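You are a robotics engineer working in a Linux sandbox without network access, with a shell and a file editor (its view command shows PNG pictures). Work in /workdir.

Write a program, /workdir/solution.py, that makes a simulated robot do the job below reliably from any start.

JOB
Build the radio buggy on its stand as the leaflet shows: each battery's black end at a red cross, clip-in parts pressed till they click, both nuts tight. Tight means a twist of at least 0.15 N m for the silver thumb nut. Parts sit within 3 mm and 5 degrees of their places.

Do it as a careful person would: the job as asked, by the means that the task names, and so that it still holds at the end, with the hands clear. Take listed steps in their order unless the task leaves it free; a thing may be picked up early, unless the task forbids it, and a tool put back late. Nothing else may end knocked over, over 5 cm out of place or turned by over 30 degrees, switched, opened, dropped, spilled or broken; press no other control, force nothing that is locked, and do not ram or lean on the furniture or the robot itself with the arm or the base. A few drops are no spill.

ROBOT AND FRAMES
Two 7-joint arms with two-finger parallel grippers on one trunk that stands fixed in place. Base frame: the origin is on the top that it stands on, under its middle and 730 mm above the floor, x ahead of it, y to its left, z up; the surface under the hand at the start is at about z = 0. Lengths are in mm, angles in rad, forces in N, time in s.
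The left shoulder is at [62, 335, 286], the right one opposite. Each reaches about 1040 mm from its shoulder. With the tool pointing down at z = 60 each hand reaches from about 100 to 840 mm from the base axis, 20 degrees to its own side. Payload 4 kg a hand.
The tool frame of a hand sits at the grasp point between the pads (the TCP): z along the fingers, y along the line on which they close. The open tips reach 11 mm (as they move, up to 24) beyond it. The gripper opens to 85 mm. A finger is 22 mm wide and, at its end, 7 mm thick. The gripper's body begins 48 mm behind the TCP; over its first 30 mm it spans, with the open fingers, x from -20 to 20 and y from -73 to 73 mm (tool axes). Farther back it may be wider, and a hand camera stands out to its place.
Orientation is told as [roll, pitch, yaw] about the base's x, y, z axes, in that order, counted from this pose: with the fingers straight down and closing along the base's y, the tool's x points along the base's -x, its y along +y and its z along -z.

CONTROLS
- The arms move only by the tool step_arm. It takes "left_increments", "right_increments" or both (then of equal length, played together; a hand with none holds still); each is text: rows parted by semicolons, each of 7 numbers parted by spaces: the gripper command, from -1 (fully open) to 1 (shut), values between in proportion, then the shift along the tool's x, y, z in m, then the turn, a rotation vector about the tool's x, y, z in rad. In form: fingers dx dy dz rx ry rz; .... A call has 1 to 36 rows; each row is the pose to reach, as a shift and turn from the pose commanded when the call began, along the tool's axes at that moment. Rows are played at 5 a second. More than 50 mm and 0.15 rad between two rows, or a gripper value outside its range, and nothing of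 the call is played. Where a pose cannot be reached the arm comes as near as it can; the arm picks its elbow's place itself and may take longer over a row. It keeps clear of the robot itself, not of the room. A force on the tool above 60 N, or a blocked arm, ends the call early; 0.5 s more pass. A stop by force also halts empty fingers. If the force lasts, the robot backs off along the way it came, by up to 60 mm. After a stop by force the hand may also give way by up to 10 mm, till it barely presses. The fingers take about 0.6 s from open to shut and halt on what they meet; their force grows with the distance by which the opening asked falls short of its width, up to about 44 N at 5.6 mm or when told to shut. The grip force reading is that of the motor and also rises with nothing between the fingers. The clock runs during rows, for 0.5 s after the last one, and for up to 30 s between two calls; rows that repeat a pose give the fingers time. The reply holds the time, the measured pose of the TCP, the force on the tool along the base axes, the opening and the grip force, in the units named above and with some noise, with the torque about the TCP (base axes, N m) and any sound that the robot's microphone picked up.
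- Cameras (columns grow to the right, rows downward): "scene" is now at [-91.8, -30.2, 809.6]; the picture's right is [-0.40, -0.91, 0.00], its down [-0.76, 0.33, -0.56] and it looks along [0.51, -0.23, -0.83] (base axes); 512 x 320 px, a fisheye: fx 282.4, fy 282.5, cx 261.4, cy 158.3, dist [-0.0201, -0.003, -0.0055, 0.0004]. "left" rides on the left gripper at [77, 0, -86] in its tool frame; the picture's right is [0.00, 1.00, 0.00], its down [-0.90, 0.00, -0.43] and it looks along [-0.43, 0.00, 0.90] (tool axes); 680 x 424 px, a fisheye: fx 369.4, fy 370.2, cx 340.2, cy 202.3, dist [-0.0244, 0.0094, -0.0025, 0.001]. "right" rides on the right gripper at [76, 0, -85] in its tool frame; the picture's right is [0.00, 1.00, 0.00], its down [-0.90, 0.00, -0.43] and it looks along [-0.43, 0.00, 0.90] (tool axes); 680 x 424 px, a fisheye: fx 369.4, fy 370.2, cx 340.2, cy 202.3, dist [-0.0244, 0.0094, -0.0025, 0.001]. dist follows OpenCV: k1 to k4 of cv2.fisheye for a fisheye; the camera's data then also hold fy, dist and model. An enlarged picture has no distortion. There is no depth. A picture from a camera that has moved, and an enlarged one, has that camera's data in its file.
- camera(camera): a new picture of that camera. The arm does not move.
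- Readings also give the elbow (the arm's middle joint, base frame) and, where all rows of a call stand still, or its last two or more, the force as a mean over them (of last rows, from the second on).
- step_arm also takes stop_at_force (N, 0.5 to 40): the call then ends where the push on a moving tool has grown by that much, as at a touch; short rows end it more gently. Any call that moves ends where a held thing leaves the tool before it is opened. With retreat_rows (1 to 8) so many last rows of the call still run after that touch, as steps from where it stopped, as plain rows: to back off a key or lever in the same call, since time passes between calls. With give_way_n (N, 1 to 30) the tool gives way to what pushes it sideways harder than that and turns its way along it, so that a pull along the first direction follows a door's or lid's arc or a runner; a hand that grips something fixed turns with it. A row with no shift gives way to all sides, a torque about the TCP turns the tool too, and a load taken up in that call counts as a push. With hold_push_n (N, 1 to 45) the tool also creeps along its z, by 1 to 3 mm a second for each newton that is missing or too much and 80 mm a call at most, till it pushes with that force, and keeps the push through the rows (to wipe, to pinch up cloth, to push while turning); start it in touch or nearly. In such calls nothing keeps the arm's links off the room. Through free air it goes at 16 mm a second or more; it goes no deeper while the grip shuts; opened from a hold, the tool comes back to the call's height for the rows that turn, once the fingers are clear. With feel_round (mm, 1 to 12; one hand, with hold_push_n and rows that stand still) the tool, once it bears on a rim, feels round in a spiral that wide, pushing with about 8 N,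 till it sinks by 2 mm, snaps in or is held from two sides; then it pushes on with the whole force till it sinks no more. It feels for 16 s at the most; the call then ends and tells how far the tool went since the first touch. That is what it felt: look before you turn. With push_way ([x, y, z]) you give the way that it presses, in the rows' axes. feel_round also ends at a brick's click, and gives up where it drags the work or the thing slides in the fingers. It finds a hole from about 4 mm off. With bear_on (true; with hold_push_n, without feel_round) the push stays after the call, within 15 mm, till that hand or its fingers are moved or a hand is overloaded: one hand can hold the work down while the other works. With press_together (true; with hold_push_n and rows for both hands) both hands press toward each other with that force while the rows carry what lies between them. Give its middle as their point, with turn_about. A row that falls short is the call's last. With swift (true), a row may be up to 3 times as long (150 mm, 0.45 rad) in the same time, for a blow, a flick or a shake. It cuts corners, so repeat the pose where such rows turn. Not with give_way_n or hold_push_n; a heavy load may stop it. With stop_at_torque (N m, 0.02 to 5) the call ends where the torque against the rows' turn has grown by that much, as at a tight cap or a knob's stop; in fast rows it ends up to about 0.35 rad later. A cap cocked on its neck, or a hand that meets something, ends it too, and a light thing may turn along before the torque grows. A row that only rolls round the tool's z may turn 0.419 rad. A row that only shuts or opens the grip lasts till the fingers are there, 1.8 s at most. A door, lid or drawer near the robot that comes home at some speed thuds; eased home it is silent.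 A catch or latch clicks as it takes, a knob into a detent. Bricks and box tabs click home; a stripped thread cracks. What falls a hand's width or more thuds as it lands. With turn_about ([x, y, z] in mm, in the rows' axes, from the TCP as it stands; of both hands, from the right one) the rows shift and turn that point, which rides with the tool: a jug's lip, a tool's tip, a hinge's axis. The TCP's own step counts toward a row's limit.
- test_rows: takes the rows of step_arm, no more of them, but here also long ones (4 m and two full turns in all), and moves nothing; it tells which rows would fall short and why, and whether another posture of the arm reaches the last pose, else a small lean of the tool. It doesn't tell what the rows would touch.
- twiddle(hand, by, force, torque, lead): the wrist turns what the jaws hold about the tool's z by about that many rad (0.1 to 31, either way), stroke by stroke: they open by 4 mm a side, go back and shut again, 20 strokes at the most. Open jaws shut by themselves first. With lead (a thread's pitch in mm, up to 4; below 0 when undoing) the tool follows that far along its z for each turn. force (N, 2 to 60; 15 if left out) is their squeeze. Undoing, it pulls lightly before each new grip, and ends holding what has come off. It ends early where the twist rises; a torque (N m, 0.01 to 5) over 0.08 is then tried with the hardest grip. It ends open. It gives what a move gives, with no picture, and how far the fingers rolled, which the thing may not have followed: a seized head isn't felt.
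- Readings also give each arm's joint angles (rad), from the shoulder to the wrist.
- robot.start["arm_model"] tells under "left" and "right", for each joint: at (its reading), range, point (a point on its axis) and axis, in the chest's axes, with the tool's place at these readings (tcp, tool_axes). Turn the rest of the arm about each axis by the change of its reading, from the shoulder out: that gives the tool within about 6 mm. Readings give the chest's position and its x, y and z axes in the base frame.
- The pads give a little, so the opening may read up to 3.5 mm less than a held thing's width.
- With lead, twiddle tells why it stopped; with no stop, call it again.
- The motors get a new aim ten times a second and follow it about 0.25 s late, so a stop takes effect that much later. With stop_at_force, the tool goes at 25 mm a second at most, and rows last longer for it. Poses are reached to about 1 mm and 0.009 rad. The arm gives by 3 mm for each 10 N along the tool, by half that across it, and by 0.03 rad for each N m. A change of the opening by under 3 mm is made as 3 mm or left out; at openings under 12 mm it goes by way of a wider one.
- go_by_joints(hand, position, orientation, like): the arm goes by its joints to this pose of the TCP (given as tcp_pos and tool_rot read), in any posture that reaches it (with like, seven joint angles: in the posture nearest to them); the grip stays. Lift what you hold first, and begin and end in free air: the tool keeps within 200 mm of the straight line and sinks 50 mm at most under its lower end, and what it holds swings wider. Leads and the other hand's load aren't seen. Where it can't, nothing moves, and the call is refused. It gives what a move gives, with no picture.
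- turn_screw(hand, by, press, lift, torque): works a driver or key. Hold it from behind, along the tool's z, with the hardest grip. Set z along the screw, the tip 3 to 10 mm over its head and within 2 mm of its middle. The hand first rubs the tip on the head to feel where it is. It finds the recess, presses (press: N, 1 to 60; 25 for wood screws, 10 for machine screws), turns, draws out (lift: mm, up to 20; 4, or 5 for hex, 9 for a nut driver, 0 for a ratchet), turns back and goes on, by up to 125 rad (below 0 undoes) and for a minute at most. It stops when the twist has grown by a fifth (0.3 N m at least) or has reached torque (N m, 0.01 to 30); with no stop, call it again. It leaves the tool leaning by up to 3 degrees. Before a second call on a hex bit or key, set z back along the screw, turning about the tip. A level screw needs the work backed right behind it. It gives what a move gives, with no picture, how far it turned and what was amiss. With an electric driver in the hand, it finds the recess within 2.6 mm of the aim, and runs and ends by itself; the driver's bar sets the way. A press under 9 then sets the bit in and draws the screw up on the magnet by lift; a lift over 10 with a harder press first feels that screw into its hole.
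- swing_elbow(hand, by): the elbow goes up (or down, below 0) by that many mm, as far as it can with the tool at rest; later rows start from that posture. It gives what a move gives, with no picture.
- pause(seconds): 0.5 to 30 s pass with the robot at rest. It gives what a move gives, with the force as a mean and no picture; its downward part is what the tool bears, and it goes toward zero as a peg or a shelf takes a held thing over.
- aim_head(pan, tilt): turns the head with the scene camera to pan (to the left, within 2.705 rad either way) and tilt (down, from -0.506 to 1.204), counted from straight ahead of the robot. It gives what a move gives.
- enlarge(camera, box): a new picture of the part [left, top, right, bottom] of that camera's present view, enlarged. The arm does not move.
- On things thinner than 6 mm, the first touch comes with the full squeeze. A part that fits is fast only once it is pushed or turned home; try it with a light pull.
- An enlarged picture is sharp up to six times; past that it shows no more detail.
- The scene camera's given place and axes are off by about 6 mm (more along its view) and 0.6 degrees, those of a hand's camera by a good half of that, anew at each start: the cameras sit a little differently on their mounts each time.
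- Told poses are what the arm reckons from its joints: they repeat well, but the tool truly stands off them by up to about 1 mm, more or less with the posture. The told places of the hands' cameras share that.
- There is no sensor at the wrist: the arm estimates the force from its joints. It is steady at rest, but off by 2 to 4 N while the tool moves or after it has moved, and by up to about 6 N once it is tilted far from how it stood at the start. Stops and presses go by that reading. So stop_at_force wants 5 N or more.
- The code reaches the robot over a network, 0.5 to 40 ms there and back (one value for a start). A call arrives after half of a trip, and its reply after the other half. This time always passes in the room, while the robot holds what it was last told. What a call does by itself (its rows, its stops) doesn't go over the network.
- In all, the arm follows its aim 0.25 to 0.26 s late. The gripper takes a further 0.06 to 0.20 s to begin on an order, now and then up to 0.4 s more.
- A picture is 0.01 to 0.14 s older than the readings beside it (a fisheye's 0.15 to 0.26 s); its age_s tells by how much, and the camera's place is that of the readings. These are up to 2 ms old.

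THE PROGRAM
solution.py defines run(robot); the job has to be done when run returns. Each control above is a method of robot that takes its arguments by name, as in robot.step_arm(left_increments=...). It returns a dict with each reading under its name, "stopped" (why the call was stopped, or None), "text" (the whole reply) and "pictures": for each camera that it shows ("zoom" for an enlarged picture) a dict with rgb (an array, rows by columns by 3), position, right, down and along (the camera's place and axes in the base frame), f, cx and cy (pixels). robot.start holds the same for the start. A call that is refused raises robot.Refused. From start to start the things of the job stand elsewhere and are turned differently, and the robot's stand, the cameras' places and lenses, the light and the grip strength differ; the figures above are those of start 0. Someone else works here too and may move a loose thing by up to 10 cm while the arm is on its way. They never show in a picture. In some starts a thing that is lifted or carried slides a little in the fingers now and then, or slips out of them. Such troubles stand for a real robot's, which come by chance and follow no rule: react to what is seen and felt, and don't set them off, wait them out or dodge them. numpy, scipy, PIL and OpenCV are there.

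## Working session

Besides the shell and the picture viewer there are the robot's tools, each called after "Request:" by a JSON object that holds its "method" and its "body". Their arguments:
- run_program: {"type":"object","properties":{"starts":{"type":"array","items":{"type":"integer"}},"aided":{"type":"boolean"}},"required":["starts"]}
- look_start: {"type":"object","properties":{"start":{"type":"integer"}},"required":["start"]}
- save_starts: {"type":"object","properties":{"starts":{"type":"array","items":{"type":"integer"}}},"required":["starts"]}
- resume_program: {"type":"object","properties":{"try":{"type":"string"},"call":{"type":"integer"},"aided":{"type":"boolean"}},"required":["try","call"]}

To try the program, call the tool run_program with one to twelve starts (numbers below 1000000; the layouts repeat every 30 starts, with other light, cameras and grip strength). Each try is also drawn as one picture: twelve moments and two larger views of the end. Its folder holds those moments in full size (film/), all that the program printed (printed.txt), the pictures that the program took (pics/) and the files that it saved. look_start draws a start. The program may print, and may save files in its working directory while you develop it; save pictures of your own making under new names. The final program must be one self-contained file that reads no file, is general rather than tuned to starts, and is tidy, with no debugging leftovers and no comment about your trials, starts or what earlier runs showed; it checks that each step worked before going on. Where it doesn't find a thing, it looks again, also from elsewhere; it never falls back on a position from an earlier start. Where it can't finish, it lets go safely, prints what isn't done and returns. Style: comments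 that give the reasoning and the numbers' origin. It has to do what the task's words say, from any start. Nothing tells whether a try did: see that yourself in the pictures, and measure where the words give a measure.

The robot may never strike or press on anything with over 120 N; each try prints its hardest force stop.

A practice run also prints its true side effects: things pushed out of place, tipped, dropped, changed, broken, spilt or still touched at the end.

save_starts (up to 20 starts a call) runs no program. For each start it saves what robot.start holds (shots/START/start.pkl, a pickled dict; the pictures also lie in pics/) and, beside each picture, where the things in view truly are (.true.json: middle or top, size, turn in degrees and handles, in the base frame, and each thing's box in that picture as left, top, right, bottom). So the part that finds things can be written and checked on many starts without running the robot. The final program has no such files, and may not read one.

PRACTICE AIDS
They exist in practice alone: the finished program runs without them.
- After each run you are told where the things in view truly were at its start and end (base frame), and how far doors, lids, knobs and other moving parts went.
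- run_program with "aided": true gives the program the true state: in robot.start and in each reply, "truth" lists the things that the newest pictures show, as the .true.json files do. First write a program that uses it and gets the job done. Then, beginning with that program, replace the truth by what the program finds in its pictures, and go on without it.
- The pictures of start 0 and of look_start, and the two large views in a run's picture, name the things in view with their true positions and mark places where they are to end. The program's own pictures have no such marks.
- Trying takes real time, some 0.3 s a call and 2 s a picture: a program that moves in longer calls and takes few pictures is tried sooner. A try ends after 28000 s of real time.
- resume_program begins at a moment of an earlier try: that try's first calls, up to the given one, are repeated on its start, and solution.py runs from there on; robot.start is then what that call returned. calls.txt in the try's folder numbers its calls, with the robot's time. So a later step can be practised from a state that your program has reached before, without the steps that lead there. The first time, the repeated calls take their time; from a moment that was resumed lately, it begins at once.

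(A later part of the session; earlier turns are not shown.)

```bash
cd /workdir; cat src/b_models.py
```

```text
# ---------------------------------------------------------------- the kit, as measured in enlarged pictures

# Typical colours, with the light's colour cast taken out.
COLOURS = {
    'table': (151, 139, 101), 'mat': (84, 119, 96), 'wood': (133, 102, 68), 'grey': (127, 128, 130),
    'blue': (54, 90, 148), 'green': (78, 146, 86), 'purple': (110, 76, 136), 'red': (180, 74, 64),
    'orange': (168, 94, 40), 'yellow': (118, 94, 30), 'black': (54, 53, 52), 'white': (188, 186, 179),
    'paper': (164, 160, 151), 'steel': (117, 115, 110), 'brass': (111, 91, 42), 'silver': (181, 179, 174),
    'mirror': (116, 107, 77), 'hole': (19, 19, 18), 'robot': (31, 31, 30),
}
PAINTS = list(COLOURS)
LOG_COLOURS = np.log(np.array(list(COLOURS.values()), float) + 6)
# These may show any brightness and take on the colour of what is near them.
SHINY = np.isin(PAINTS, ('steel', 'brass', 'hole', 'mirror', 'silver', 'robot'))
BOTH = (-1, 1)

# Places along the chassis, whose frame has its origin on the middle of its floor and x to the front.
DECK = 32.0                             # the floor's height over the table
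AXLES, POSTS = (-82, 82), (-44, 60)
BAY_MIDDLE = -8
BAYS = (-17.75, 17.75, 0)               # the middle one last: its neighbours then guide it in


def chassis_pieces():
    def rib(xs, ys, height):
        return box(xs, ys, (0, height), 'grey', (1.2, 0.7, 0.7))

    pieces = [box((-118, 118), (-28, 28), (-4, 0), 'grey'), box((-126, 126), (-25, 25), (-DECK, -4), 'wood'),
              box((-74, -58), (-19.3, 6.3), (0, 3), 'grey'),
              rib((-76, -74), (-17, 4), 6.1), rib((-58, -56), (-17, 4), 6.1),
              rib((-70.7, -61.3), (-20.8, -19.3), 6.1), rib((-70.7, -61.3), (6.3, 7.8), 6.1)]
    for s in BOTH:
        pieces += [box((s * 118.4, s * 124.4), (-20, 20), (-4, 0), 'wood'),
                   box((s * 126, s * 147), (-12, 12), (-DECK, 2 - DECK), 'steel'),
                   box((-45, 45), (s * 28.4, s * 34.4), (-DECK, 5), 'wood'),
                   box((BAY_MIDDLE + s * 25.7, BAY_MIDDLE + s * 28.8), (-28, 28), (0, 12), 'grey', (1.5, 1, 0.1)),
                   rib((38 + s * 12.4, 38 + s * 14.5), (-20.4, 20.4), 4.6),
                   rib((23.5, 52.5), (s * 18.3, s * 20.4), 4.6),
                   rib((-110.4 + s * 4.2, -110.4 + s * 6.6), (-12.5, 12.5), 12),
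                   rib((-117, -103.8), (s * 10.2, s * 12.5), 12),
                   rib((-76 + s * 23.4, -76 + s * 25.5), (-22.5, 22.5), 3.7),
                   rib((82 + s * 14.4, 82 + s * 16.5), (-22.5, 22.5), 3.7),
                   lathe(2, [(0, 3), (8, 3), (11, 1.3)], 'grey', (110, s * 14), 16)]
        for x in AXLES:
            pieces.append(box((x - 8, x + 8), (s * 21, s * 27), (0, 11), 'grey'))
            pieces += [box((x + t * 2.4, x + t * 8), (s * 21, s * 27), (0, 18), 'grey', (2.5, 1.5, 1.5)) for t in BOTH]
        pieces += [box((-28, 12), (s * y - 1.5, s * y + 1.5), (0, 7.4), 'grey', (1.5, 1, 1)) for y in (8.87, 26.6)]
        pieces += [box((36, 40), (s * y - 1.25, s * y + 1.25), (0, 0.2), 'brass') for y in (3, 9)]
    for x in POSTS:
        pieces += [lathe(2, [(0, 4.1), (32, 4.1)], 'grey', (x, 0), 16),
                   lathe(2, [(32, 2.4), (47, 2.4), (48, 1.6)], 'steel', (x, 0), 16)]
    for y in BAYS:
        pieces += [box((8 - a, 8 + a), (y - b, y + b), (0, 0.15), 'red') for a, b in ((5, 1.2), (1.2, 5))]
    return pieces


def motor_pieces():
    # A circle of 20 mm with two flats 15.5 mm apart.
    arc = np.linspace(-0.887, 0.887, 7)
    outline = 10 * np.vstack([s * np.c_[np.sin(arc), np.cos(arc)] for s in BOTH])
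    return [prism(1, outline, (-12.6, -8), 'red'), prism(1, outline, (-8, 12.3), 'steel'),
            lathe(1, [(12.3, 1), (15.2, 1)], 'steel', sides=8), lathe(1, [(15.2, 4.9), (21.4, 4.9)], 'brass', sides=16)]


def axle_pieces():
    pieces = [lathe(1, [(-28, 2), (28, 2)], 'steel', sides=16)]
    for s in BOTH:
        pieces += [lathe(1, [(s * 27.6, 4.3), (s * 29, 5.6), (s * 34, 5.6)], 'yellow', sides=16),
                   lathe(1, [(s * 34, 19.5), (s * 36.5, 23.5), (s * 51.5, 23.5), (s * 54, 19.5)], 'black', sides=20),
                   lathe(1, [(s * 33.9, 14.5), (s * 54.1, 15)], 'yellow', sides=16)]
    return pieces


def cap_pieces(half, height, paint):
    """The gearbox cover and the axle clamp: a roof on two legs, with a block over each bearing."""
    pieces = [box((-half, half), (-27, 27), (height - 3, height), paint, (0.7, 0.7, 0.7))]
    for s in BOTH:
        pieces += [box((-half, half), (s * 21.2, s * 27), (18.2, height - 3), paint),
                   box((s * (half - 3), s * half), (-20.1, 20.1), (0, height - 3), paint)]
    return pieces


def body_pieces():
    def slab(outline, paint):
        return np.array([(x, s * y, z) for x, y, z in outline for s in BOTH], float), paint

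    pieces = [box((-101, 99), (-28, 28), (0, 2.5), 'red'),
              slab([(-26.5, 20.5, 2.5), (44, 20.5, 2.5), (44, 20.5, 4.5), (-26.5, 20.5, 4.5),
                    (-14, 19.8, 20.7), (23, 19.8, 20.7)], 'red'),
              slab([(99, 25.7, 2.5), (99, 25.7, 0), (119, 25.7, -10.2), (118, 25.7, -12)], 'red'),
              slab([(27.5, 16.4, 17.5), (41.6, 16.4, 6.7), (26.5, 16.4, 16.5), (40.6, 16.4, 5.7)], 'black'),
              lathe(2, [(2.5, 5.6), (11.6, 5.6)], 'black', (-76, 13), 16)]
    for s in BOTH:
        pieces += [prism(1, [(-49, 0), (51.5, 0), (46, -12), (-43.5, -12)], (s * 26, s * 28), 'red'),
                   box((67.7, 98.6), (s * 2.7, s * 9.3), (2.5, 2.7), 'white'),
                   box((-11.4, 19.4), (s * 2.7, s * 9.3), (20.7, 20.9), 'white')]
    return pieces + [lathe(2, [(2.5, 2.8), (2.6, 2.8)], 'hole', (x, 0), 16) for x in POSTS]


def jaw_pieces(gap):
    """The palm and the fingers with their links, in the tool's frame."""
    tip, y = tip_reach(gap), gap / 2
    pieces = [prism(0, [(-20, -48), (20, -48), (43, -80), (43, -100), (-43, -100), (-43, -80)], (-20, 20), 'robot')]
    for s in BOTH:
        pieces += [box((-11, 11), (s * y, s * (y + 7.3)), (tip - 37.5, tip), 'robot'),
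                   box((-7.7, 7.7), (s * (y + 1), s * (y + 12.5)), (tip - 45, tip - 6.5), 'robot'),
                   prism(0, [(s * a, b) for a, b in ((y + 2, tip - 38), (y + 14, tip - 38), (y + 32, tip - 47),
                                                     (62 + y / 6, -66 - y / 2), (40, -96), (8, -80))], (-14, 14), 'robot'),
                   prism(0, [(s * a, b) for a, b in ((y + 1, tip - 46), (y + 14, tip - 40), (20, -84), (6, -80))],
                         (-19.7, 19.7), 'robot')]
    return pieces


def tip_reach(gap):
    """How far the finger tips stand beyond the TCP: 11 mm when open and 24 mm when shut, on links of 57.5 mm."""
    return np.sqrt(57.5 ** 2 - (gap / 2 - 5.7) ** 2) - 33.1


@functools.cache
def jaws(gap):
    """What a hand's camera sees of that hand."""
    return Solid(jaw_pieces(gap))


@functools.cache
def gripper(gap):
    """The whole hand: jaws, wrist, the camera on its stalk and the two housings."""
    return Solid(jaw_pieces(gap) + [
        lathe(2, [(-90, 38), (-190, 46)], 'robot', sides=8),
        prism(1, [(30, -112), (62, -90), (84, -82), (97, -108), (35, -128)], (-14, 14), 'robot'),
        box((30, 74), (-47, 47), (-163, -139), 'robot'), box((-52, -30), (-18, 18), (-124, -80), 'robot')])


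CHASSIS = Solid(chassis_pieces())
BATTERY_RACK = Solid([box((-30, 30), (-75, 75), (0, 10), 'wood')] + [
    box((s * 17, s * 23), (y + t * 6.3, y + t * 9.1), (10, 12.3), 'wood') for s in BOTH for t in BOTH for y in (-50, 0, 50)])
AERIAL_RACK = Solid([box((-21, 21), (-85, 135), (0, 10), 'wood'), lathe(2, [(10, 7.7), (20, 7.7)], 'wood', sides=16),
                     box((-14, 14), (-61, -45), (10, 24), 'wood'),
                     *(lathe(2, [(10, 1.8), (19, 1.8)], 'steel', (0, y), 8) for y in (55, 110))])
# The leaflet leans back on a prop; its origin is the middle of its lower edge.
LEAFLET = Solid([prism(1, [(0, 0), (190, 265), (193, 0)], (-210, 210), 'paper')])


class Hold:
    """Two opposite faces that the pads can take, at these two places along an axis of the part.

    enough: the area in mm2 that the pads should cover. within: limits on the part's z for that area.
    squash: how much the faces give in the grip.
    """

    def __init__(self, axis, span, enough, within=(-np.inf, np.inf), squash=0):
        self.axis, self.span, self.enough, self.within, self.squash = axis, span, enough, within, squash
        self.width = span[1] - span[0]
        self.gap = self.width - squash

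    def patch(self, solid):
        """Points, one to the mm2, midway between the faces wherever both are there."""
        across = [np.arange(solid.low[k] + 0.5, solid.high[k]) for k in range(3) if k != self.axis]
        grid = np.array(list(itertools.product(*across)))
        both = [solid.clearance(np.insert(grid, self.axis, end, axis=1)) < 0
                for end in (self.span[0] + 0.3, self.span[1] - 0.3)]
        points = np.insert(grid[both[0] & both[1]], self.axis, np.mean(self.span), axis=1)
        return points[(points[:, 2] >= self.within[0]) & (points[:, 2] <= self.within[1])]


class Kind:
    """A sort of part: its shape, how it can be held, how it can lie, and the turns that leave it the same.

    downs: the part's directions that can point down when it lies on the table, the usual one first.
    least_support: the share of its edges that a picture has to show before it is believed.
    """

    def __init__(self, name, pieces, holds, downs, half_turn=None, round_about=None, least_support=0.55):
        self.name, self.solid, self.holds, self.round_about = name, Solid(pieces), holds, round_about
        self.least_support = least_support
        self.twins = [np.eye(4)] if round_about is None else [turn(round_about * a) for a in STEPS]
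        if half_turn is not None:
            self.twins += [turn(half_turn * np.pi) @ twin for twin in self.twins]
        self.rests = [self.resting(unit(down)) for down in downs]
        self.lyings = [pose for rest in self.rests for pose in self.turned(rest)]

    def resting(self, down):
        """The pose on the table, with the middle over the origin."""
        pose = (swing(down, -Z) if down[2] < 0.99 else turn(X * np.pi)) @ shift(-self.solid.middle)
        return shift(-Z * carry(pose, self.solid.corners)[:, 2].min()) @ pose

    def turned(self, rest):
        """A resting pose turned round the vertical in steps, until it looks the same again."""
        twins = rest[:3, :3] @ np.array(self.twins)[:, :3, :3]
        poses = [turn(Z * yaw) @ rest for yaw in STEPS]
        return [rest, *itertools.takewhile(lambda pose: np.abs(twins - pose[:3, :3]).max((1, 2)).min() > 0.05, poses[1:])]


class Part(Thing):
    def __init__(self, kind, pose):
        super().__init__(kind.solid, pose)
        self.kind, self.support = kind, 0.0

    @property
    def lies_as_usual(self):
        return any((self.pose @ twin)[2, :3] @ self.kind.rests[0][2, :3] > 0.95 for twin in self.kind.twins)

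    def overlaps(self, other):
        """Whether the two take up so much of the same room that they cannot both be there."""
        return any((a.clearance(carry(b.pose, b.solid.skin(4))) < 1.5).mean() > 0.25 for a, b in ((self, other), (other, self)))

    def pose_like(self, goal):
        """Of the poses that leave the part as it is, the one turned most like the goal."""
        pose = min((self.pose @ twin for twin in self.kind.twins), key=lambda pose: apart(pose, goal)[1])
        axis = self.kind.round_about
        return pose if axis is None else pose @ turn(axis * (rotvec(inv(pose) @ goal) @ axis))


STEPS = np.radians(np.arange(0, 360, 15))
MOTOR = Kind('motor', motor_pieces(), [Hold(1, (-12.6, 21.4), 65), Hold(0, (-7.75, 7.75), 150), Hold(2, (-10, 10), 50)],
             [X, -Z, -Y], half_turn=Y)
# A squeezed tyre takes the whole axle out of shape. Across the tread that does no harm; across its width it would.
AXLE_HOLDS = [Hold(0, (-23.5, 23.5), 80, squash=15.5)]
REAR_AXLE = Kind('rear axle', axle_pieces() + [lathe(1, [(9, 12.1), (15, 12.1)], 'white', sides=20)], AXLE_HOLDS,
                 [-Z, Y, -Y], round_about=Y)
FRONT_AXLE = Kind('front axle', axle_pieces(), AXLE_HOLDS, [-Z, Y], half_turn=Z, round_about=Y)
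COVER = Kind('gearbox cover', cap_pieces(23, 29, 'blue'), [Hold(0, (-23, 23), 200), Hold(1, (-27, 27), 150)],
             [-Z, X, Z, Y, (0, 18.2, -6.9)], half_turn=Z)
CLAMP = Kind('axle clamp', cap_pieces(14, 23, 'green'), [Hold(0, (-14, 14), 180), Hold(1, (-27, 27), 60)],
             [-Z, X, Z, (0, 18.2, -6.9)], half_turn=Z)
BATTERY = Kind('battery', [lathe(0, [(-25, 6.3), (-24.3, 7), (9, 7)], 'orange'), lathe(0, [(9, 7), (23.3, 7), (24, 6.3)], 'black'),
                           lathe(0, [(24, 2.5), (25.2, 2.5)], 'steel', sides=12)],
               [Hold(1, (-7, 7), 60)], [-Z, -X], round_about=X)
BUMPER = Kind('bumper', [prism(2, [(-9, -31), (9.2, -31), (16, -23.5), (19, 0), (16, 23.5), (9.2, 31), (-9, 31)], (0, 14), 'black'),
                         *(lathe(2, [(-0.1, 3.3), (14.1, 3.3)], 'hole', (0, s * 14), 16) for s in BOTH)],
              [Hold(1, (-31, 31), 90), Hold(2, (0, 14), 200), Hold(0, (-9, 19), 50)], [-Z, Z, -X, Y, -Y])
RECEIVER = Kind('receiver', [box((-12, 12), (-18, 18), (0, 17), 'purple'), box((-8, 8), (-14, 14), (17, 17.2), 'white')],
                [Hold(1, (-18, 18), 180), Hold(0, (-12, 12), 180), Hold(2, (0, 17), 180)], [-Z, X, Y, Z], half_turn=Z)
BODY = Kind('body', body_pieces(), [Hold(1, (-28, 28), 180)], [-Z, Z, Y, -Y])
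# The nut's fluted sides mirror the table, so only edges tell it from a shadow. Fingers on more than the top 8 mm would hit the cabin as they turn it.
NUT = Kind('thumb nut', [lathe(2, [(0, 6.5), (16, 6.5)], 'mirror'), lathe(2, [(16, 13), (27.8, 13)], 'mirror'),
                         lathe(2, [(27.8, 13), (28, 13)], 'silver'), lathe(2, [(-0.1, 2.7), (28.1, 2.7)], 'hole', sides=16)],
           [Hold(1, (-13, 13), 28, (21, 28))], [-Z, X, Z, (16, 0, -6.3)], round_about=Z, least_support=0.72)
WING = Kind('wing', [box((-4, 4), (-10, 10), (0, 56), 'black'), box((-15.5, 15.5), (-42, 42), (56, 59.7), 'white'),
                     *(box((-16.5, 16.5), (s * 42, s * 44.2), (50.5, 66), 'black') for s in BOTH)],
            [Hold(1, (-10, 10), 100, (0, 50)), Hold(0, (-4, 4), 200, (0, 50))], [(50.5, 0, -12.5), X, Z], half_turn=Z)
AERIAL = Kind('aerial', [lathe(2, [(0, 1.5), (1, 2.2), (8, 2.2)], 'black', sides=12),
                         lathe(2, [(8, 5.9), (24, 5.9), (30, 2.5)], 'black', sides=16), lathe(2, [(30, 1.45), (85, 1.45)], 'steel', sides=12),
                         lathe(2, [(82.5, 1.6), (84.5, 4), (88.5, 4), (91, 1.9)], 'yellow', sides=16)],
              [Hold(1, (-5.9, 5.9), 40)], [-Z, (76, 0, 1.9)], round_about=Z)
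```

```bash
cd /workdir; cat src/e_room.py
```

```text
# ---------------------------------------------------------------- keeping clear of things

def hand_skin(gap, load):
    """Points all over the hand and its load, in the tool's frame."""
    return np.vstack([gripper(gap).skin(14), *([carry(inv(load[1]), load[0].solid.skin(8))] if load else [])])


class Room:
    """Everything that is known to stand about."""

    def __init__(self, hands):
        self.hands = hands
        self.chassis = None
        self.racks, self.parts = [], []
        # Tall things, of which the whole arm has to keep clear: at first only the head's pole, which leans back.
        pole = [lathe(2, [(0, 54), (30, 54)], 'robot', sides=12), box((-45, 62), (-30, 30), (0, 150), 'robot'),
                prism(1, [(35, 130), (-45, 130), (-215, 640), (-140, 640)], (-28, 28), 'robot')]
        self.furniture = [Thing(Solid(pole), np.eye(4))]
        foot = Solid([lathe(2, [(0, 50), (240, 50)], 'robot', sides=12), lathe(2, [(200, 50), (240, 70), (340, 70)], 'robot', sides=12)])
        self.feet = [Thing(foot, shift(*hand.chain.shoulder[:2], 0)) for hand in hands]
        self.table = None       # its near right and far left corners
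        self.misses = []        # poses of the tool in which a grip has failed

    @property
    def things(self):
        """The low things on the table."""
        return [thing for thing in (self.chassis, *self.racks, *self.parts) if thing is not None]

    def level(self, point):
        """About the height of what a part lies on whose middle is over this point: the table, a rack or the buggy."""
        eye = np.array([*point[:2], 1000])
        rays = BALL * (12, 12, 0) - 1000 * Z
        depths = np.min([thing.cast(eye, rays)[0] for thing in (self.chassis, *self.racks)], axis=0)
        return 1000 * (1 - np.median(np.minimum(depths, 1)))

    def skin_near(self, point, but=None):
        """Surface points of the low things that a hand working at this point could touch."""
        near = [carry(thing.pose, thing.solid.skin(2)) for thing in self.things
                if thing is not but and np.linalg.norm(thing.middle - point) < 190 + thing.solid.radius]
        points = np.vstack([np.empty((0, 3)), *near])
        return points[np.linalg.norm(points - point, axis=1) < 220].astype(np.float32)

    def screens(self, eye):
        """What may stand between an eye and the table: the furniture and the robot."""
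        things = [*self.furniture, *self.feet]
        for hand in self.hands:
            own = np.linalg.norm(carry(hand.pose, hand.camera[:3, 3]) - eye) < 20
            balls = hand.balls(hand.joints)[1][0][:, None] + ARM_RADII[:, None, None] * BALL
            links = [(np.vstack([balls[a], balls[b]]), 'robot') for a, b in ((0, 7), (8, 14), (14, 16))]
            things += [Thing((jaws if own else gripper)(round(hand.gap)), hand.pose), Thing(Solid(links), np.eye(4))]
        return things

    def spare(self, hand, joints, gap, load=None, low=True, floor=0):
        """For each posture, how far arm, hand and load stay from all else; with low false, only from tall things.

        load: a part and the tool's pose in that part's frame. floor: a height that counts as the table's.
        """
        tools, balls = hand.balls(joints)
        skin = hand_skin(gap, load) @ tools[:, :3, :3].transpose(0, 2, 1) + tools[:, None, :3, 3]
        least = np.minimum(skin[..., 2].min(1) - floor if low else np.inf, (balls[..., 2] - ARM_RADII).min(1))
        small = [thing for thing in self.things if not load or thing is not load[0]] if low else []
        lowest, highest = skin.min((0, 1)), skin.max((0, 1))
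        for thing in (*self.furniture, *self.feet, *small):
            corners = thing.outline(60)
            if (corners.min(0) < highest).all() and (corners.max(0) > lowest).all():
                least = np.minimum(least, thing.clearance(skin.reshape(-1, 3)).reshape(len(tools), -1).min(1))
        for thing in (*self.furniture, self.feet[1 - self.hands.index(hand)]):
            least = np.minimum(least, (thing.clearance(balls.reshape(-1, 3), 120).reshape(len(tools), -1) - ARM_RADII).min(1))
        # The other arm counts as balls too, with two more for its hand.
        other = self.hands[1 - self.hands.index(hand)]
        (tool,), (its_balls,) = other.balls(other.resting)
        its_balls = np.vstack([its_balls, carry(tool, [(0, 0, -50), (30, 0, -115)])])
        its_radii = np.r_[ARM_RADII, 85, 80]
        for points, radii in ((balls, ARM_RADII), (skin[:, ::4], 8)):
            gaps = (cdist(points.reshape(-1, 3), its_balls) - its_radii).min(1).reshape(len(tools), -1) - radii
            least = np.minimum(least, gaps.min(1))
        return least

    def posture(self, hand, poses, gap, load=None, low=False, margin=12, like=None, care=1.0):
        """Joint angles for the first of some nearby poses, all of which can be reached; and a cost for awkwardness."""
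        found = []
        for swivel, flipped in itertools.product((0, 0.35, -0.35, 0.7, -0.7), (False, True)):
            joints = list(itertools.takewhile(lambda q: q is not None, (hand.chain.posture(p, swivel, flipped, care) for p in poses)))
            if len(joints) == len(poses) and np.ptp(joints, axis=0).max() < 0.9:
                cost = 0.7 * abs(swivel) + 0.5 * max(0, abs(joints[0][4]) - 1.3) + 2 * max(0, 0.45 - abs(joints[0][5]))
                found.append((cost + (0 if like is None else np.abs(joints[0] - like).max()), np.array(joints)))
        best = None, np.inf
        for cost, joints in sorted(found, key=lambda item: item[0]):
            if cost < best[1]:
                spare = self.spare(hand, joints, gap, load, low).min()
                cost += max(0, 25 - spare) / 15
                if spare > margin and cost < best[1]:
                    best = joints[0], cost
        return best

    def route(self, hand, goal, load=None):
        """Postures to pass on the way to the goal, as low as is clear: a part that slips then has not far to fall."""
        start, gap = hand.joints, round(hand.gap)
        # Where either end is itself in a tight spot, the way need only be no tighter.
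        margin = min(11, self.spare(hand, np.array([start, goal]), gap, load).min() - 1.5)
        # It does not sag below both ends, nor needlessly below 50 mm: a part may lie where none was seen.
        first, last, middle = hand.chain.forward([start, goal, (start + goal) / 2])[0]
        floor = np.clip(min(carry(end, hand_skin(gap, load))[:, 2].min() for end in (first, last)) - 20, 0, 50)
        known = {}

        def clear(a, b):
            key = a.tobytes(), b.tobytes()
            if key not in known:
                count = 2 + int(np.abs(b - a) @ (60, 60, 40, 50, 25, 30, 12))      # steps of 12 mm or less
                known[key] = all(self.spare(hand, chunk, gap, load, floor=floor).min() >= margin
                                 for chunk in np.array_split(np.linspace(a, b, count), 1 + count // 20))
            return known[key]

        def reach(like, pose, move):
            return self.posture(hand, [shift(move) @ pose], gap, load, low=True, margin=margin, like=like, care=0.3)[0]

        def ways():
            yield [goal]
            middle[:3, 3] = (first[:3, 3] + last[:3, 3]) / 2
            top = max(first[2, 3], last[2, 3])
            for rise in (0, 25, 55, 95, 150, 220):
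                up, over, down = (reach(like, pose, Z * (top + rise - pose[2, 3]))
                                  for like, pose in ((start, first), ((start + goal) / 2, middle), (goal, last)))
                yield from ([up, goal], [down, goal], [up, down, goal], [up, over, down, goal])
            ends = (start, first), (goal, last)
            # Walls and the leaflet are got round by way of the open middle of the table.
            for height, (x, y) in itertools.product((150, 280), itertools.product((330, 230, 420), (0, 200, -200))):
                up, down = (reach(like, pose, Z * max(0, height - 60 - pose[2, 3])) for like, pose in ends)
                a, b = (reach(like, pose, (x, y, height) - pose[:3, 3]) for like, pose in ends)
                yield from ([a, b, goal], [up, a, b, down, goal], [up, a, b, goal], [a, b, down, goal])
            yield grown()

        def grown():
            """Two trees of clear moves that grow from both ends, towards random postures, until they meet."""
            dice, trees = np.random.default_rng(0), ([[start]], [[goal]])
            for k in range(1500):
                aim = np.clip(start + dice.random() * (goal - start) + dice.normal(0, 0.6, 7), *(0.93 * hand.chain.limit.T))
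                tips = []
                for tree in trees[::1 if k % 2 else -1]:
                    path = min(tree, key=lambda path: np.linalg.norm(path[-1] - aim))
                    far = np.linalg.norm(aim - path[-1])
                    step = aim if tips and clear(path[-1], aim) else path[-1] + (aim - path[-1]) * min(1, 0.35 / far)
                    if not clear(path[-1], step):
                        break
                    tree.append(path + [step])
                    if step is aim:
                        return straightened(trees[0][-1] + trees[1][-1][-2::-1])
                    aim = step
                    tips.append(step)
            return [None]

        def straightened(path):
            furthest = next(k for k in range(len(path) - 1, 0, -1) if k == 1 or clear(path[0], path[k]))
            return [path[furthest]] + (straightened(path[furthest:]) if furthest < len(path) - 1 else [])

        for way in ways():
            if all(q is not None for q in way) and all(clear(a, b) for a, b in zip([start, *way], way)):
                return way
        raise Trouble(f'the {hand.name} arm has no clear way')

    def travel(self, hand, goal, load=None):
        for joints in self.route(hand, goal, load):
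            if np.abs(joints - hand.joints).max() > 0.02:
                hand.go(joints)

    def parking(self, hand):
        """A posture out of the other arm's way: drawn in, on its own side, and as far out as the walls allow."""
        side = np.sign(hand.chain.shoulder[1])
        for y in (480, 420, 360, 300, 260):
            pose = shift(340, side * y, 270) @ turn(Z * side * 2.4) @ TOOL_DOWN
            joints = hand.chain.posture(pose)
            if self.spare(hand, joints, FULL_GAP).min() > 25:
                break
        return joints

    def make_way(self, hand):
        """Parks the other arm."""
        other = self.hands[1 - self.hands.index(hand)]
        if np.abs(other.joints - other.resting).max() > 0.1:
            self.travel(other, other.resting)


# ---------------------------------------------------------------- choosing a grip

BACK_OFF = 55       # the hand stops this far before a part to look at it
LET_GO = 4          # how much the jaws open to let go; they do not make changes under 3 mm
STEEPEST = 1.15     # leaning further than this, the wrist's housings come down on the table


def lean(pose):
    return np.arccos(np.clip(-pose[2, 2], -1, 1))


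@functools.cache
def grips(kind):
    """Ways to hold a kind of part: the hold, the tool's pose with the tips at the patch's near edge, and the patch seen from there."""
    out = []
    for hold in kind.holds:
        patch, closing = hold.patch(kind.solid), np.eye(3)[hold.axis]
        ahead = -Z if hold.axis != 2 else -X
        spins = kind.round_about is not None and abs(kind.round_about @ closing) > 0.9
        for roll, sign in itertools.product(STEPS[:1] if spins else STEPS, BOTH):
            along = turn(closing * roll)[:3, :3] @ ahead
            pose = frame(np.cross(sign * closing, along), sign * closing, along, patch.mean(0))
            pose = pose @ shift(Z * (carry(inv(pose), patch)[:, 2].min() - 0.5 - tip_reach(hold.width)))
            out.append((hold, pose, carry(inv(pose), patch)[:, ::2] - (0, tip_reach(hold.width))))
    return out


def free_depth(tool, points, gaps, margin, table=True):
    """How far the hand can come forward from this pose without touching the points or the table."""
    local, least = carry(inv(tool), points).astype(np.float32), np.inf
    for gap in gaps:
        solid = gripper(min(FULL_GAP, gap))
        least = min(least, solid.advance(local, margin))
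        if table:
            least = min(least, (carry(tool, solid.corners)[:, 2].min() - 1.5) / -tool[2, 2])
    return least


class Plan:
    """Which hand takes a part how, and the pose in which it lets go of it."""

    def __init__(self, cost, part, hand, hold, grip, start, goal, opening):
        self.cost, self.part, self.hand, self.hold, self.opening = cost, part, hand, hold, opening
        self.grip, self.start, self.goal = grip, start, goal     # the tool in the part's frame; the part's two poses


def plan_move(room, part, starts, goals, hands, now=None):
    """The best plan that takes the part, without a change of grip, from one of the starts to one of the goals; or None.

    now: the joint angles of a hand that already stands before the part and had better stay there.
    """
    kind, ways = part.kind, grips(part.kind)
    ends = [pose @ twin for pose in (*starts, *goals) for twin in kind.twins]
    first_goal = len(starts) * len(kind.twins)

    @functools.cache
    def skin(point):
        return room.skin_near(np.array(point), but=part)

    @functools.cache
    def own_depth(g, side):
        hold, pose, patch = ways[g]
        under = patch[np.abs(patch[:, 0] - side) < 10.5, 1]
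        free = free_depth(pose @ shift(side * X), kind.solid.skin(2), (hold.width + 1.5, hold.width + 14), 0.4, table=False)
        return min(free, under.max() + 1.5, under.min() + 26)

    @functools.cache
    def depth_at(g, side, k, opening):
        hold, pose, _ = ways[g]
        points = skin(tuple(carry(ends[k], kind.solid.middle).round(-1)))
        # A part is found to a millimetre, but is put down more exactly.
        return free_depth(ends[k] @ pose @ shift(side * X), points, (hold.gap, hold.width + opening), 1.5 if k < first_goal else 0.8)

    def covered(g, side, depth):
        hold, _, patch = ways[g]
        return ((np.abs(patch[:, 0] - side) < 10.5) & (patch[:, 1] < depth)).sum() / hold.enough

    @functools.cache
    def arm_at(hand, g, side, k):
        hold, pose, _ = ways[g]
        tool = ends[k] @ pose @ shift(side, 0, own_depth(g, side) if covered(g, side, np.inf) else 0)
        poses = [tool @ shift(-BACK_OFF * Z), tool, shift(40 * Z) @ tool]
        return room.posture(hand, poses, min(FULL_GAP, round(hold.width) + 14))

    # Upright hands and grips near the part's middle come first: they are the surest.
    options = []
    for g, (hold, pose, patch) in enumerate(ways):
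        upright = [(k, lean(end @ pose)) for k, end in enumerate(ends) if lean(end @ pose) < STEEPEST]
        pairs = [(a, b, 0.8 * first ** 2 + 1.6 * second ** 2)
                 for (a, first), (b, second) in itertools.product(upright, upright) if a < first_goal <= b]
        centre = carry(inv(pose), kind.solid.middle)[0]
        for side in range(2 * int(patch[:, 0].min() / 2) - 8, int(patch[:, 0].max()) + 9, 2) if pairs else ():
            if covered(g, side, np.inf) > 0.55 and abs(side - centre) < 45:
                options += [(cost + abs(side - centre) / 30, g, side, a, b) for a, b, cost in pairs]
    best = None
    for base, g, side, a, b in sorted(options):
        if best and base >= best.cost - 0.25:
            break
        hold, pose, _ = ways[g]
        depth = own_depth(g, side)
        if covered(g, side, depth) < 0.55 or covered(g, side, min(depth, depth_at(g, side, b, LET_GO))) < 0.55:
            continue
        for opening, crowded in ((14, 0), (7, 0.5)):
            deepest = min(depth, depth_at(g, side, b, LET_GO), depth_at(g, side, a, opening))
            share = covered(g, side, deepest)
            cost = base + crowded + 4 * max(0, 1 - share)
            if share < 0.55 or (best and cost >= best.cost):
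                continue
            if covered(g, side, deepest - 1.5) > 1.1:
                deepest -= 1.5
            for hand in hands:
                (taking, first), (leaving, second) = (arm_at(hand, g, 8 * round(side / 8), k) for k in (a, b))
                if taking is None or leaving is None:
                    continue
                total = cost + first + second + 0.04 * np.abs(leaving - taking).max()
                tool = ends[a] @ pose @ shift(side, 0, deepest)
                total += sum(1.5 for miss in room.misses if np.all(np.less(apart(tool, miss), (15, 0.35))))
                if now is not None:
                    total += 0.3 * np.abs(taking - now).max()
                if not best or total < best.cost:
                    best = Plan(total, part, hand, hold, pose @ shift(side, 0, deepest), ends[a], ends[b], opening)
    return best


def free_spots(room, part):
    """Places on the open table where the part can be put down for a new grip, the handiest first."""
    middle = room.chassis.middle
    spots = np.array(list(itertools.product(range(180, 481, 20), middle[1] + np.arange(-340, 341, 20), [5])))
    others = [thing for thing in (*room.things, *room.furniture) if thing is not part]
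    spare = np.min([thing.clearance(spots) for thing in others], axis=0) - part.solid.radius
    cost = np.linalg.norm(spots - middle, axis=1) / 150 + np.abs(spots[:, 1]) / 400 - np.minimum(spare, 70) / 30
    chosen = []
    for k in np.argsort(cost):
        if spare[k] > 20 and all(np.linalg.norm(spots[k, :2] - spot[:2]) > 110 for spot in chosen):
            chosen.append(spots[k] * (1, 1, 0))
    return chosen[:4]


def plan_stopover(room, part, goal):
    """The first move for a part that no single grip brings to its goal: onto the open table, turned more handily."""
    kind, hands, fallback = part.kind, room.hands, None
    down = -part.pose[2, :3]
    for spot, rest in itertools.product(free_spots(room, part), kind.rests):
        stops = [shift(spot) @ turn(Z * yaw) @ rest for yaw in STEPS]
        there = plan_move(room, part, [part.pose], stops, hands)
        if there is None:
            continue
        # If two moves will not do either, laying it on another face at least leads on.
        if fallback is None and all(down @ (twin[:3, :3].T @ -rest[2, :3]) < 0.9 for twin in kind.twins):
            fallback = there
        for _ in range(4):
            onward = plan_move(room, part, stops, [goal], hands)
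            if onward is None:
                break
            there = plan_move(room, part, [part.pose], [onward.start], hands)
            if there is not None:
                return there
            stops = [stop for stop in stops if all(apart(stop @ twin, onward.start)[1] > 0.3 for twin in kind.twins)]
    return fallback
```

```bash
cd /workdir; cat src/c_vision.py src/g_work.py
```

```text
# ---------------------------------------------------------------- fitting models to pictures

class View:
    """An enlarged picture (so a plain pinhole one) with the pose of its camera."""

    def __init__(self, picture, mount=None):
        self.rgb = picture['rgb']
        right, along = unit(picture['right']), unit(picture['along'])
        right = unit(right - along * (right @ along))
        self.told = frame(right, np.cross(along, right), along, picture['position'])
        self.f = picture['f']
        # Pixel centres are at whole numbers here, at halves in the camera's data.
        self.centre = np.array([picture['cx'], picture['cy']]) - 0.5
        self.mount = Mount() if mount is None else mount
        self.size = np.array(self.rgb.shape[1::-1])
        self.cover = []     # parts of the robot that stand in the picture
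        # In logarithms, light level and colour cast drop out of every difference.
        self.log = np.log(cv2.GaussianBlur(self.rgb.astype(np.float32), (0, 0), 0.9) + 6)

    @property
    def pose(self):
        return self.told @ self.mount.offset

    def pixels(self, points):
        local = carry(inv(self.pose), points)
        return self.centre + self.f * local[..., :2] / np.maximum(local[..., 2:], 1)

    def rays(self, pixels):
        """Rays through pixels, of unit depth."""
        flat = (np.asarray(pixels, float) - self.centre) / self.f
        return np.concatenate([flat, np.ones_like(flat[..., :1])], -1) @ self.pose[:3, :3].T

    def on_level(self, pixels, z):
        rays, origin = self.rays(pixels), self.pose[:3, 3]
        return origin + rays * (z - origin[2]) / np.minimum(rays[..., 2:], -1e-3)

    def sees(self, pixels, border=0):
        return ((pixels >= border) & (pixels <= self.size - 1 - border)).all(-1)

    def cast(self, things, pixels):
        """Depth and paint of the nearest of the things at each pixel; the table where there is none."""
        rays, origin = self.rays(pixels), self.pose[:3, 3]
        depth, paint = np.full(len(rays), np.inf), np.full(len(rays), PAINTS.index('table'))
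        for thing in things:
            off = np.linalg.norm(np.cross(unit(rays), thing.middle - origin), axis=1)
            near = np.flatnonzero(off < thing.solid.radius)
            if len(near):
                reach, its_paint = thing.cast(origin, rays[near])
                closer = reach < depth[near]
                depth[near[closer]], paint[near[closer]] = reach[closer], its_paint[closer]
        return depth, paint


class Mount:
    """How a camera truly sits relative to its told pose, and the gains that take the colour cast out of its pictures."""

    def __init__(self):
        self.offset, self.gains = np.eye(4), np.ones(3)


def sample(image, pixels):
    pixels = pixels.astype(np.float32)
    return cv2.remap(image, pixels[..., 0], pixels[..., 1], cv2.INTER_LINEAR, borderMode=cv2.BORDER_REPLICATE)


def stress_hue(steps):
    """Log colour steps with the change of hue stressed: shadows and shading change only brightness."""
    grey = steps.mean(-1, keepdims=True)
    return (grey + 2.5 * (steps - grey)) / np.sqrt(3)


class Edges:
    """Points on the visible edges of a thing, each with the picture's edges that lie near it.

    Offsets are in mm at the point's distance, along the edge's normal in the picture.
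    """

    def __init__(self, view, thing, others, reach, count=400):
        solid, eye = thing.solid, view.pose[:3, 3]
        ends = solid.corners[solid.ends]
        facing = np.einsum('esk,ek->es', solid.sides, carry(inv(thing.pose), eye) - ends[:, 0]) > 0
        drawn = (facing[:, 0] != facing[:, 1]) | (facing.all(1) & solid.creased)
        at = view.pixels(carry(thing.pose, ends))
        drawn &= ((at.max(1) > 0) & (at.min(1) < view.size)).all(1)
        drawn = np.flatnonzero(drawn)
        self.count = 0
        if not len(drawn):
            return
        length = np.linalg.norm(ends[drawn, 1] - ends[drawn, 0], axis=1).sum()
        edge, share = solid.along_edges(drawn, max(0.5, length / (2 * count)))
        direction = unit(ends[edge, 1] - ends[edge, 0]) @ thing.pose[:3, :3].T
        points = carry(thing.pose, ends[edge, 0] + share[:, None] * (ends[edge, 1] - ends[edge, 0]))
        pixels = view.pixels(points)
        tangent = view.pixels(points + direction) - pixels
        depth = (points - eye) @ view.pose[:3, 2]
        scale = view.f / np.maximum(depth, 1)
        keep = np.flatnonzero(view.sees(pixels, 4) & (depth > 20) & (np.linalg.norm(tangent, axis=1) > 0.25 * scale))
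        scene = [thing, *(other for other in others if other is not thing), *view.cover]
        keep = keep[view.cast(scene, pixels[keep])[0] > depth[keep] - 0.4]
        self.count = len(keep)
        if not self.count:
            return
        self.points = points[keep]
        self.pixels, tangent, scale = pixels[keep], unit(tangent[keep]), scale[keep, None]
        self.normal = tangent[:, ::-1] * (1, -1)
        # How the offset changes when the point moves, and when all faces of the thing move outwards.
        flat = (self.pixels - view.centre) / view.f
        self.slope = np.c_[self.normal, -(self.normal * flat).sum(1)] @ view.pose[:3, :3].T
        a, b = solid.sides[edge[keep]].transpose(1, 0, 2) @ thing.pose[:3, :3].T
        self.growth_slope = (self.slope * (a + b)).sum(1) / np.maximum(1 + (a * b).sum(1), 0.5)
        before, after = (view.cast(scene, self.pixels + side * 0.25 * scale * self.normal)[1] for side in (-1, 1))
        self.paints = np.c_[before, after]
        self._find_steps(view, tangent, scale, reach)

    def _find_steps(self, view, tangent, scale, reach):
        half = int(np.clip(reach * np.median(scale), 3, 60)) + 2
        across = np.arange(-half, half + 1)[None, :, None] * self.normal[:, None]
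        profile = np.mean([sample(view.log, self.pixels[:, None] + across + t * tangent[:, None])
                           for t in (-3, -1.5, 0, 1.5, 3)], axis=0)
        steps = stress_hue(profile[:, 2:] - profile[:, :-2])
        strength = np.linalg.norm(steps, axis=2)
        # Between two paints the step must go the way that their colours lead one to expect.
        before, after = self.paints.T
        expected = stress_hue(LOG_COLOURS[after] - LOG_COLOURS[before])
        self.telling = (np.linalg.norm(expected, axis=1) > 0.35) & ~SHINY[before] & ~SHINY[after]
        agreeing = np.einsum('nsk,nk->ns', steps, unit(expected)).clip(0)
        strength = np.where(self.telling[:, None], agreeing ** 2 / (strength + 1e-6) + 0.1 * strength, strength)
        left, here, right = strength[:, :-2], strength[:, 1:-1], strength[:, 2:]
        peaks = np.where((here > left) & (here >= right), here, 0)
        best = np.argsort(-peaks, axis=1)[:, :8]
        left, here, right, peaks = (np.take_along_axis(a, best, 1) for a in (left, here, right, peaks))
        fine = (0.5 * (left - right) / np.minimum(left - 2 * here + right, -1e-6)).clip(-0.5, 0.5)
        self.offsets = (best - (half - 2) + fine) / scale
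        # Grain and wood texture make steps of up to about 0.03; real edges 0.1 and more.
        self.trust = peaks ** 2 / (peaks ** 2 + 0.06 ** 2) * (0.5 + 0.5 * peaks / (peaks.max(1, keepdims=True) + 1e-6))
        self.trust *= np.where(before != after, 1, 0.6)[:, None]
        self.pixel_size = 1 / scale[:, 0]

    def match(self, predicted, blur):
        """Each point's likely offset and the weight it deserves, if it lies near the predicted offset."""
        blur = np.maximum(blur, 0.7 * self.pixel_size)[:, None]
        odds = self.trust * np.exp(-0.5 * ((self.offsets - predicted[:, None]) / blur) ** 2)
        total = odds.sum(1)
        return (odds * self.offsets).sum(1) / (total + 1e-9), total / (total + 0.15)

    def slopes(self, origin):
        """How the offsets change with three shifts, three turns about the origin, and growth."""
        return np.c_[self.slope, np.cross(self.points - origin, self.slope), self.growth_slope]

    def support(self):
        """The share of the points between two paints that have a clear edge of the picture on them."""
        blur = np.maximum(0.4, 1.2 * self.pixel_size)[:, None]
        found = (self.trust * np.exp(-0.5 * (self.offsets / blur) ** 2)).max(1).clip(0, 0.6) / 0.6
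        weight = np.where(self.paints[:, 0] != self.paints[:, 1], 1, 0.25)
        return found @ weight / weight.sum()


def solve_edges(terms, stiffness, pull, reach):
    """The step in the unknowns that best lays the models' edges on the pictures' edges.

    terms: (Edges, slopes of their offsets by the unknowns). The prior, a stiffness matrix, draws the
    step towards pull. Matching starts as wide as the reach and narrows, so that no single wrong edge decides.
    """
    step = np.zeros(len(pull))
    for blur in np.geomspace(reach / 2, min(0.2, reach / 2), 10):
        normal, side = stiffness.copy(), stiffness @ pull
        for edges, slopes in terms:
            offsets, weights = edges.match(slopes @ step, blur)
            # Errors along one edge go together, so a view counts like some 40 points of 0.15 mm each.
            weights = weights * min(1, 40 / edges.count) / 0.15 ** 2
            normal += slopes.T @ (slopes * weights[:, None])
            side += slopes.T @ (weights * offsets)
        step = np.linalg.solve(normal, side)
    return step


def fit(views, thing, others, doubt, reaches=(3, 1.2, 0.6), axes=None):
    """Refines the thing's pose; returns how well the pictures' edges support it, from 0 to 1.

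    doubt: how far its middle may be off and how far it may be turned, along the given axes (the base's by default).
    others: what else may be in sight.
    """
    centred = shift(thing.solid.middle)
    start = thing.pose @ centred
    basis = np.eye(7)
    if axes is not None:
        basis[:6, :6] = np.kron(np.eye(2), axes[:3, :3])
    # Model errors and blur make a thing look some 0.2 mm stouter or slimmer, which must not be taken for its distance.
    stiffness = basis @ np.diag(np.r_[doubt, 0.2] ** -2) @ basis.T
    for reach in (*reaches, None):
        found = [Edges(view, thing, others, reach or 1) for view in views]
        found = [edges for edges in found if edges.count > 10]
        if not found:
            return 0.0
        if reach is None:
            return float(np.mean([edges.support() for edges in found]))
        pose = thing.pose @ centred
        pull = np.r_[start[:3, 3] - pose[:3, 3], rotvec(start @ inv(pose)), 0]
        terms = [(edges, edges.slopes(pose[:3, 3])) for edges in found]
        thing.pose = nudged(pose, solve_edges(terms, stiffness, pull, reach)[:6]) @ inv(centred)


def solve_mount(shots, guess):
    """A hand camera's offset and the level chassis' pose, from (told camera pose, chassis as that camera sees it) pairs."""
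    def poses(v):
        return shift(v[:3]) @ turn(v[3:6]), nudged(guess, np.r_[v[6:9], 0, 0, v[9]])

    def misfit(v):
        offset, chassis = poses(v)
        errors = [inv(chassis) @ told @ offset @ seen for told, seen in shots]
        # The arm's own reckoning is good to about 0.5 mm, a fitted tilt to 0.005 rad; the cameras sit some 4 mm and 0.006 rad off.
        return np.r_[np.concatenate([np.r_[e[:3, 3] / 0.5, rotvec(e) / 0.005] for e in errors]),
                     v[:3] / 4, v[3:6] / 0.006, v[6:8] / 10, (chassis[2, 3] - DECK) / 0.5]

    return poses(least_squares(misfit, np.zeros(10), x_scale='jac').x)


# ---------------------------------------------------------------- looking about

class Lookout:
    """Uses the cameras to keep the room's picture of things true."""

    def __init__(self, session, room):
        self.session, self.room = session, room

    def park(self):
        for hand in self.room.hands:
            joints = self.room.parking(hand)
            self.room.travel(hand, joints)
            hand.resting = joints

    def get_bearings(self):
        """Finds the room's fixed things with the head, and then more exactly with the hands."""
        room, mount = self.room, Mount()
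        # The first look is only good for getting the arms out of the way; later ones are spares.
        for k, pan in enumerate((0, 0, -0.4, 0.4)):
            self.session.call('aim_head', pan=pan, tilt=1.1)
            find_room(room, [self.session.enlarge('scene', (u, v, u + 190, v + 190), mount) for u in (0, 161, 322) for v in (0, 130)])
            note('room', room.table, *[(t.pose[:3, 3], np.degrees(rotvec(t.pose)[2]).round()) for t in (*room.things, *room.furniture[1:-3])])
            if k and room.chassis is not None and len(room.racks) == 2:
                break
            self.park()
        if room.chassis is None:
            raise Trouble('the chassis is not in sight')
        rough = room.chassis.pose
        for hand in room.hands:
            self.calibrate(hand)
        # The head's camera is off by much the same for all that it saw.
        error = (room.chassis.pose - rough)[:3, 3] * (1, 1, 0)
        room.table = tuple(corner + error[:2] for corner in room.table)
        for thing in (*room.racks, *room.furniture[1:]):
            thing.pose = shift(error) @ thing.pose
        for rack in room.racks:
            top = self.look_down(rack.middle, rack.solid.radius + 40)
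            yaw = np.arctan2(rack.pose[1, 0], rack.pose[0, 0])
            rack.pose = (top.fixture(rack.solid, (yaw, yaw + np.pi), spots=[top.lifted(rack.middle, 0)]) or rack).pose
            note('rack', rack.pose[:3, 3], np.degrees(rotvec(rack.pose)[2]), view=top.views[0], things=[rack])

    def calibrate(self, hand):
        """Finds how the hand's camera truly sits, and the chassis with it, by looking at that from several sides."""
        room, chassis, shots = self.room, self.room.chassis, []
        room.make_way(hand)
        side = np.sign(hand.chain.shoulder[1])
        for bearing, tilt, distance in ((0, 0.45, 230), (-1.5, 0.6, 200), (-3.0, 0.45, 170), (-2.3, 0.2, 240), (1.2, 0.45, 200),
                                        (-0.8, 0.5, 180), (2.3, 0.45, 220)):
            pose = hand.pose_to_see(chassis.pose[:3, 3], side * bearing, tilt, distance)
            joints, _ = room.posture(hand, [pose], FULL_GAP, low=True, like=hand.joints)
            if joints is None or len(shots) == 4:
                continue
            room.travel(hand, joints)
            view = hand.look(chassis.outline())
            seen = Thing(CHASSIS, chassis.pose)
            support = fit([view], seen, [], (8, 8, 8, 0.02, 0.02, 0.03), (10, 5, 2.5, 1.2, 0.6))
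            note('calibrate', hand.name, support, seen.pose[:3, 3], view=view, things=[seen])
            if support > 0.5:
                shots.append((view.told, inv(view.pose) @ seen.pose))
                hand.mount.offset, chassis.pose = solve_mount(shots, chassis.pose)
        note('mount', len(shots), hand.mount.offset[:3, 3], np.degrees(rotvec(hand.mount.offset)), chassis.pose[:3, 3], np.degrees(rotvec(chassis.pose)))
        if len(shots) < 3:
            raise Trouble('the chassis cannot be made out')

    def aim(self, point, sights, distance):
        """Brings a hand's camera to one of the sights (bearing, tilt, cost) that is easily reached and unblocked; returns the hand."""
        room, found = self.room, []
        options = [(cost + 0.4 * np.linalg.norm(hand.chain.shoulder - point) / 200, k, hand, bearing, tilt)
                   for k, (hand, (bearing, tilt, cost)) in enumerate(itertools.product(room.hands, sights))]
        for cost, k, hand, bearing, tilt in sorted(options):
            if found and cost > min(found)[0]:
                break
            pose = hand.pose_to_see(point, bearing, tilt, distance, above=0.17)
            eye = carry(pose, hand.camera[:3, 3])
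            rays = point + 25 * BALL * (1, 1, 0) - eye
            blocked = np.any([thing.cast(eye, rays)[0] < 0.9 for thing in (*room.furniture, *room.feet)], axis=0).mean()
            joints, awkward = room.posture(hand, [pose], FULL_GAP, low=True, margin=20)
            if joints is not None and blocked < 0.5:
                found.append((cost + 4 * blocked + awkward + 0.2 * np.abs(joints - hand.joints).max(), k, hand, joints))
        if not found:
            raise Trouble('no camera can get a look at the place')
        _, _, hand, joints = min(found)
        room.make_way(hand)
        room.travel(hand, joints)
        if hand.asked_gap < FULL_GAP:
            hand.set_gap(FULL_GAP)
        return hand

    def look_down(self, point, reach, slant=0):
        """A top view of all within reach of the point, from as nearly overhead as can be, or else with this slant."""
        sights = [(bearing, tilt, 3 * abs(tilt - slant)) for bearing in STEPS[::2] for tilt in (0, 0.25, 0.5, 0.75)]
        hand = self.aim(point, sights, 330)
        top = top_view(self.room, hand.look(point + reach * BALL * (1, 1, 0)), point, reach + 15)
        return top

    def search(self, needed, wanted, around, slant=0):
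        """Looks over the table, outwards from a point, until the needed kinds are all there. Wanted ones are noted on the way."""
        room = self.room
        (near, right), (far, left) = room.table
        unseen = np.array(list(itertools.product(np.arange(near + 40, far - 40, 30), np.arange(right + 40, left - 40, 30), [0])))
        unseen = unseen[np.min([thing.clearance(unseen + 10 * Z) for thing in (*room.furniture, *room.feet)], axis=0) > 30]
        while len(unseen) and any(needed.count(kind) > sum(part.kind is kind for part in room.parts) for kind in needed):
            worth = np.exp(-np.linalg.norm(unseen - around, axis=1) / 250)
            point = unseen[np.argmax((cdist(unseen, unseen) < 140) @ worth)]
            unseen = unseen[np.linalg.norm(unseen - point, axis=1) > 70]
            try:
                top = self.look_down(point, 200, slant)
            except Trouble as e:
                note('no look', point, e)
                continue
            found = examine(room, top, wanted)
            # Near the picture's rim a part may be cut off, so that does not count as seen.
            inner = int(22 / top.step)
            top.seen = cv2.erode(top.seen.astype(np.uint8), np.ones((2 * inner + 1,) * 2), borderValue=0) > 0
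            unseen = unseen[~top.shows_cells(top.cells(unseen))]
            note('search', point, len(unseen), *found, view=top.views[0], things=found, top=(point, 215))

    def inspect(self, part, wanted, guesses):
        """Looks closely for a part where it was last seen, and at its neighbours; returns it as it lies now, or None."""
        room = self.room
        room.parts.remove(part)
        point = part.middle
        top = self.look_down(point, part.solid.radius + 60)
        found = examine(room, top, wanted, [part, *guesses])
        note('inspect', part.kind.name, *found, view=top.views[0], things=found, top=(point, part.solid.radius + 75))
        part = min((other for other in found if other.kind is part.kind), key=lambda other: np.linalg.norm(other.middle - point), default=None)
        if part is None:
            return None
        others = [thing for thing in room.things if thing is not part]
        skin = carry(part.pose, part.solid.skin(4))
        if part.support < 0.7 or min(thing.clearance(skin).min() for thing in others) < 3:
            # One view does not tell how high it is or how it leans. The second is best taken from the open side.
            sights = []
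            for bearing in STEPS[::2]:
                line = np.array([0.68 * np.cos(bearing), 0.68 * np.sin(bearing), -0.73])
                eye = part.middle - 230 * line
                hidden = np.any([thing.cast(eye, skin - eye)[0] < 0.97 for thing in others], axis=0).mean()
                sights += [(bearing, tilt, 4 * hidden + 3 * (0.75 - tilt) + 3 * line @ unit(part.middle - top.eye)) for tilt in (0.75, 0.5)]
            view = self.aim(part.middle, sights, 230).look(part.outline(15))
            before = part.pose, part.support
            settle(part, [top.views[0], view], others)
            note('settle', before[1], part.support, part.middle, np.degrees(rotvec(part.pose @ inv(before[0]))), view=view, things=[part])
        return part
```

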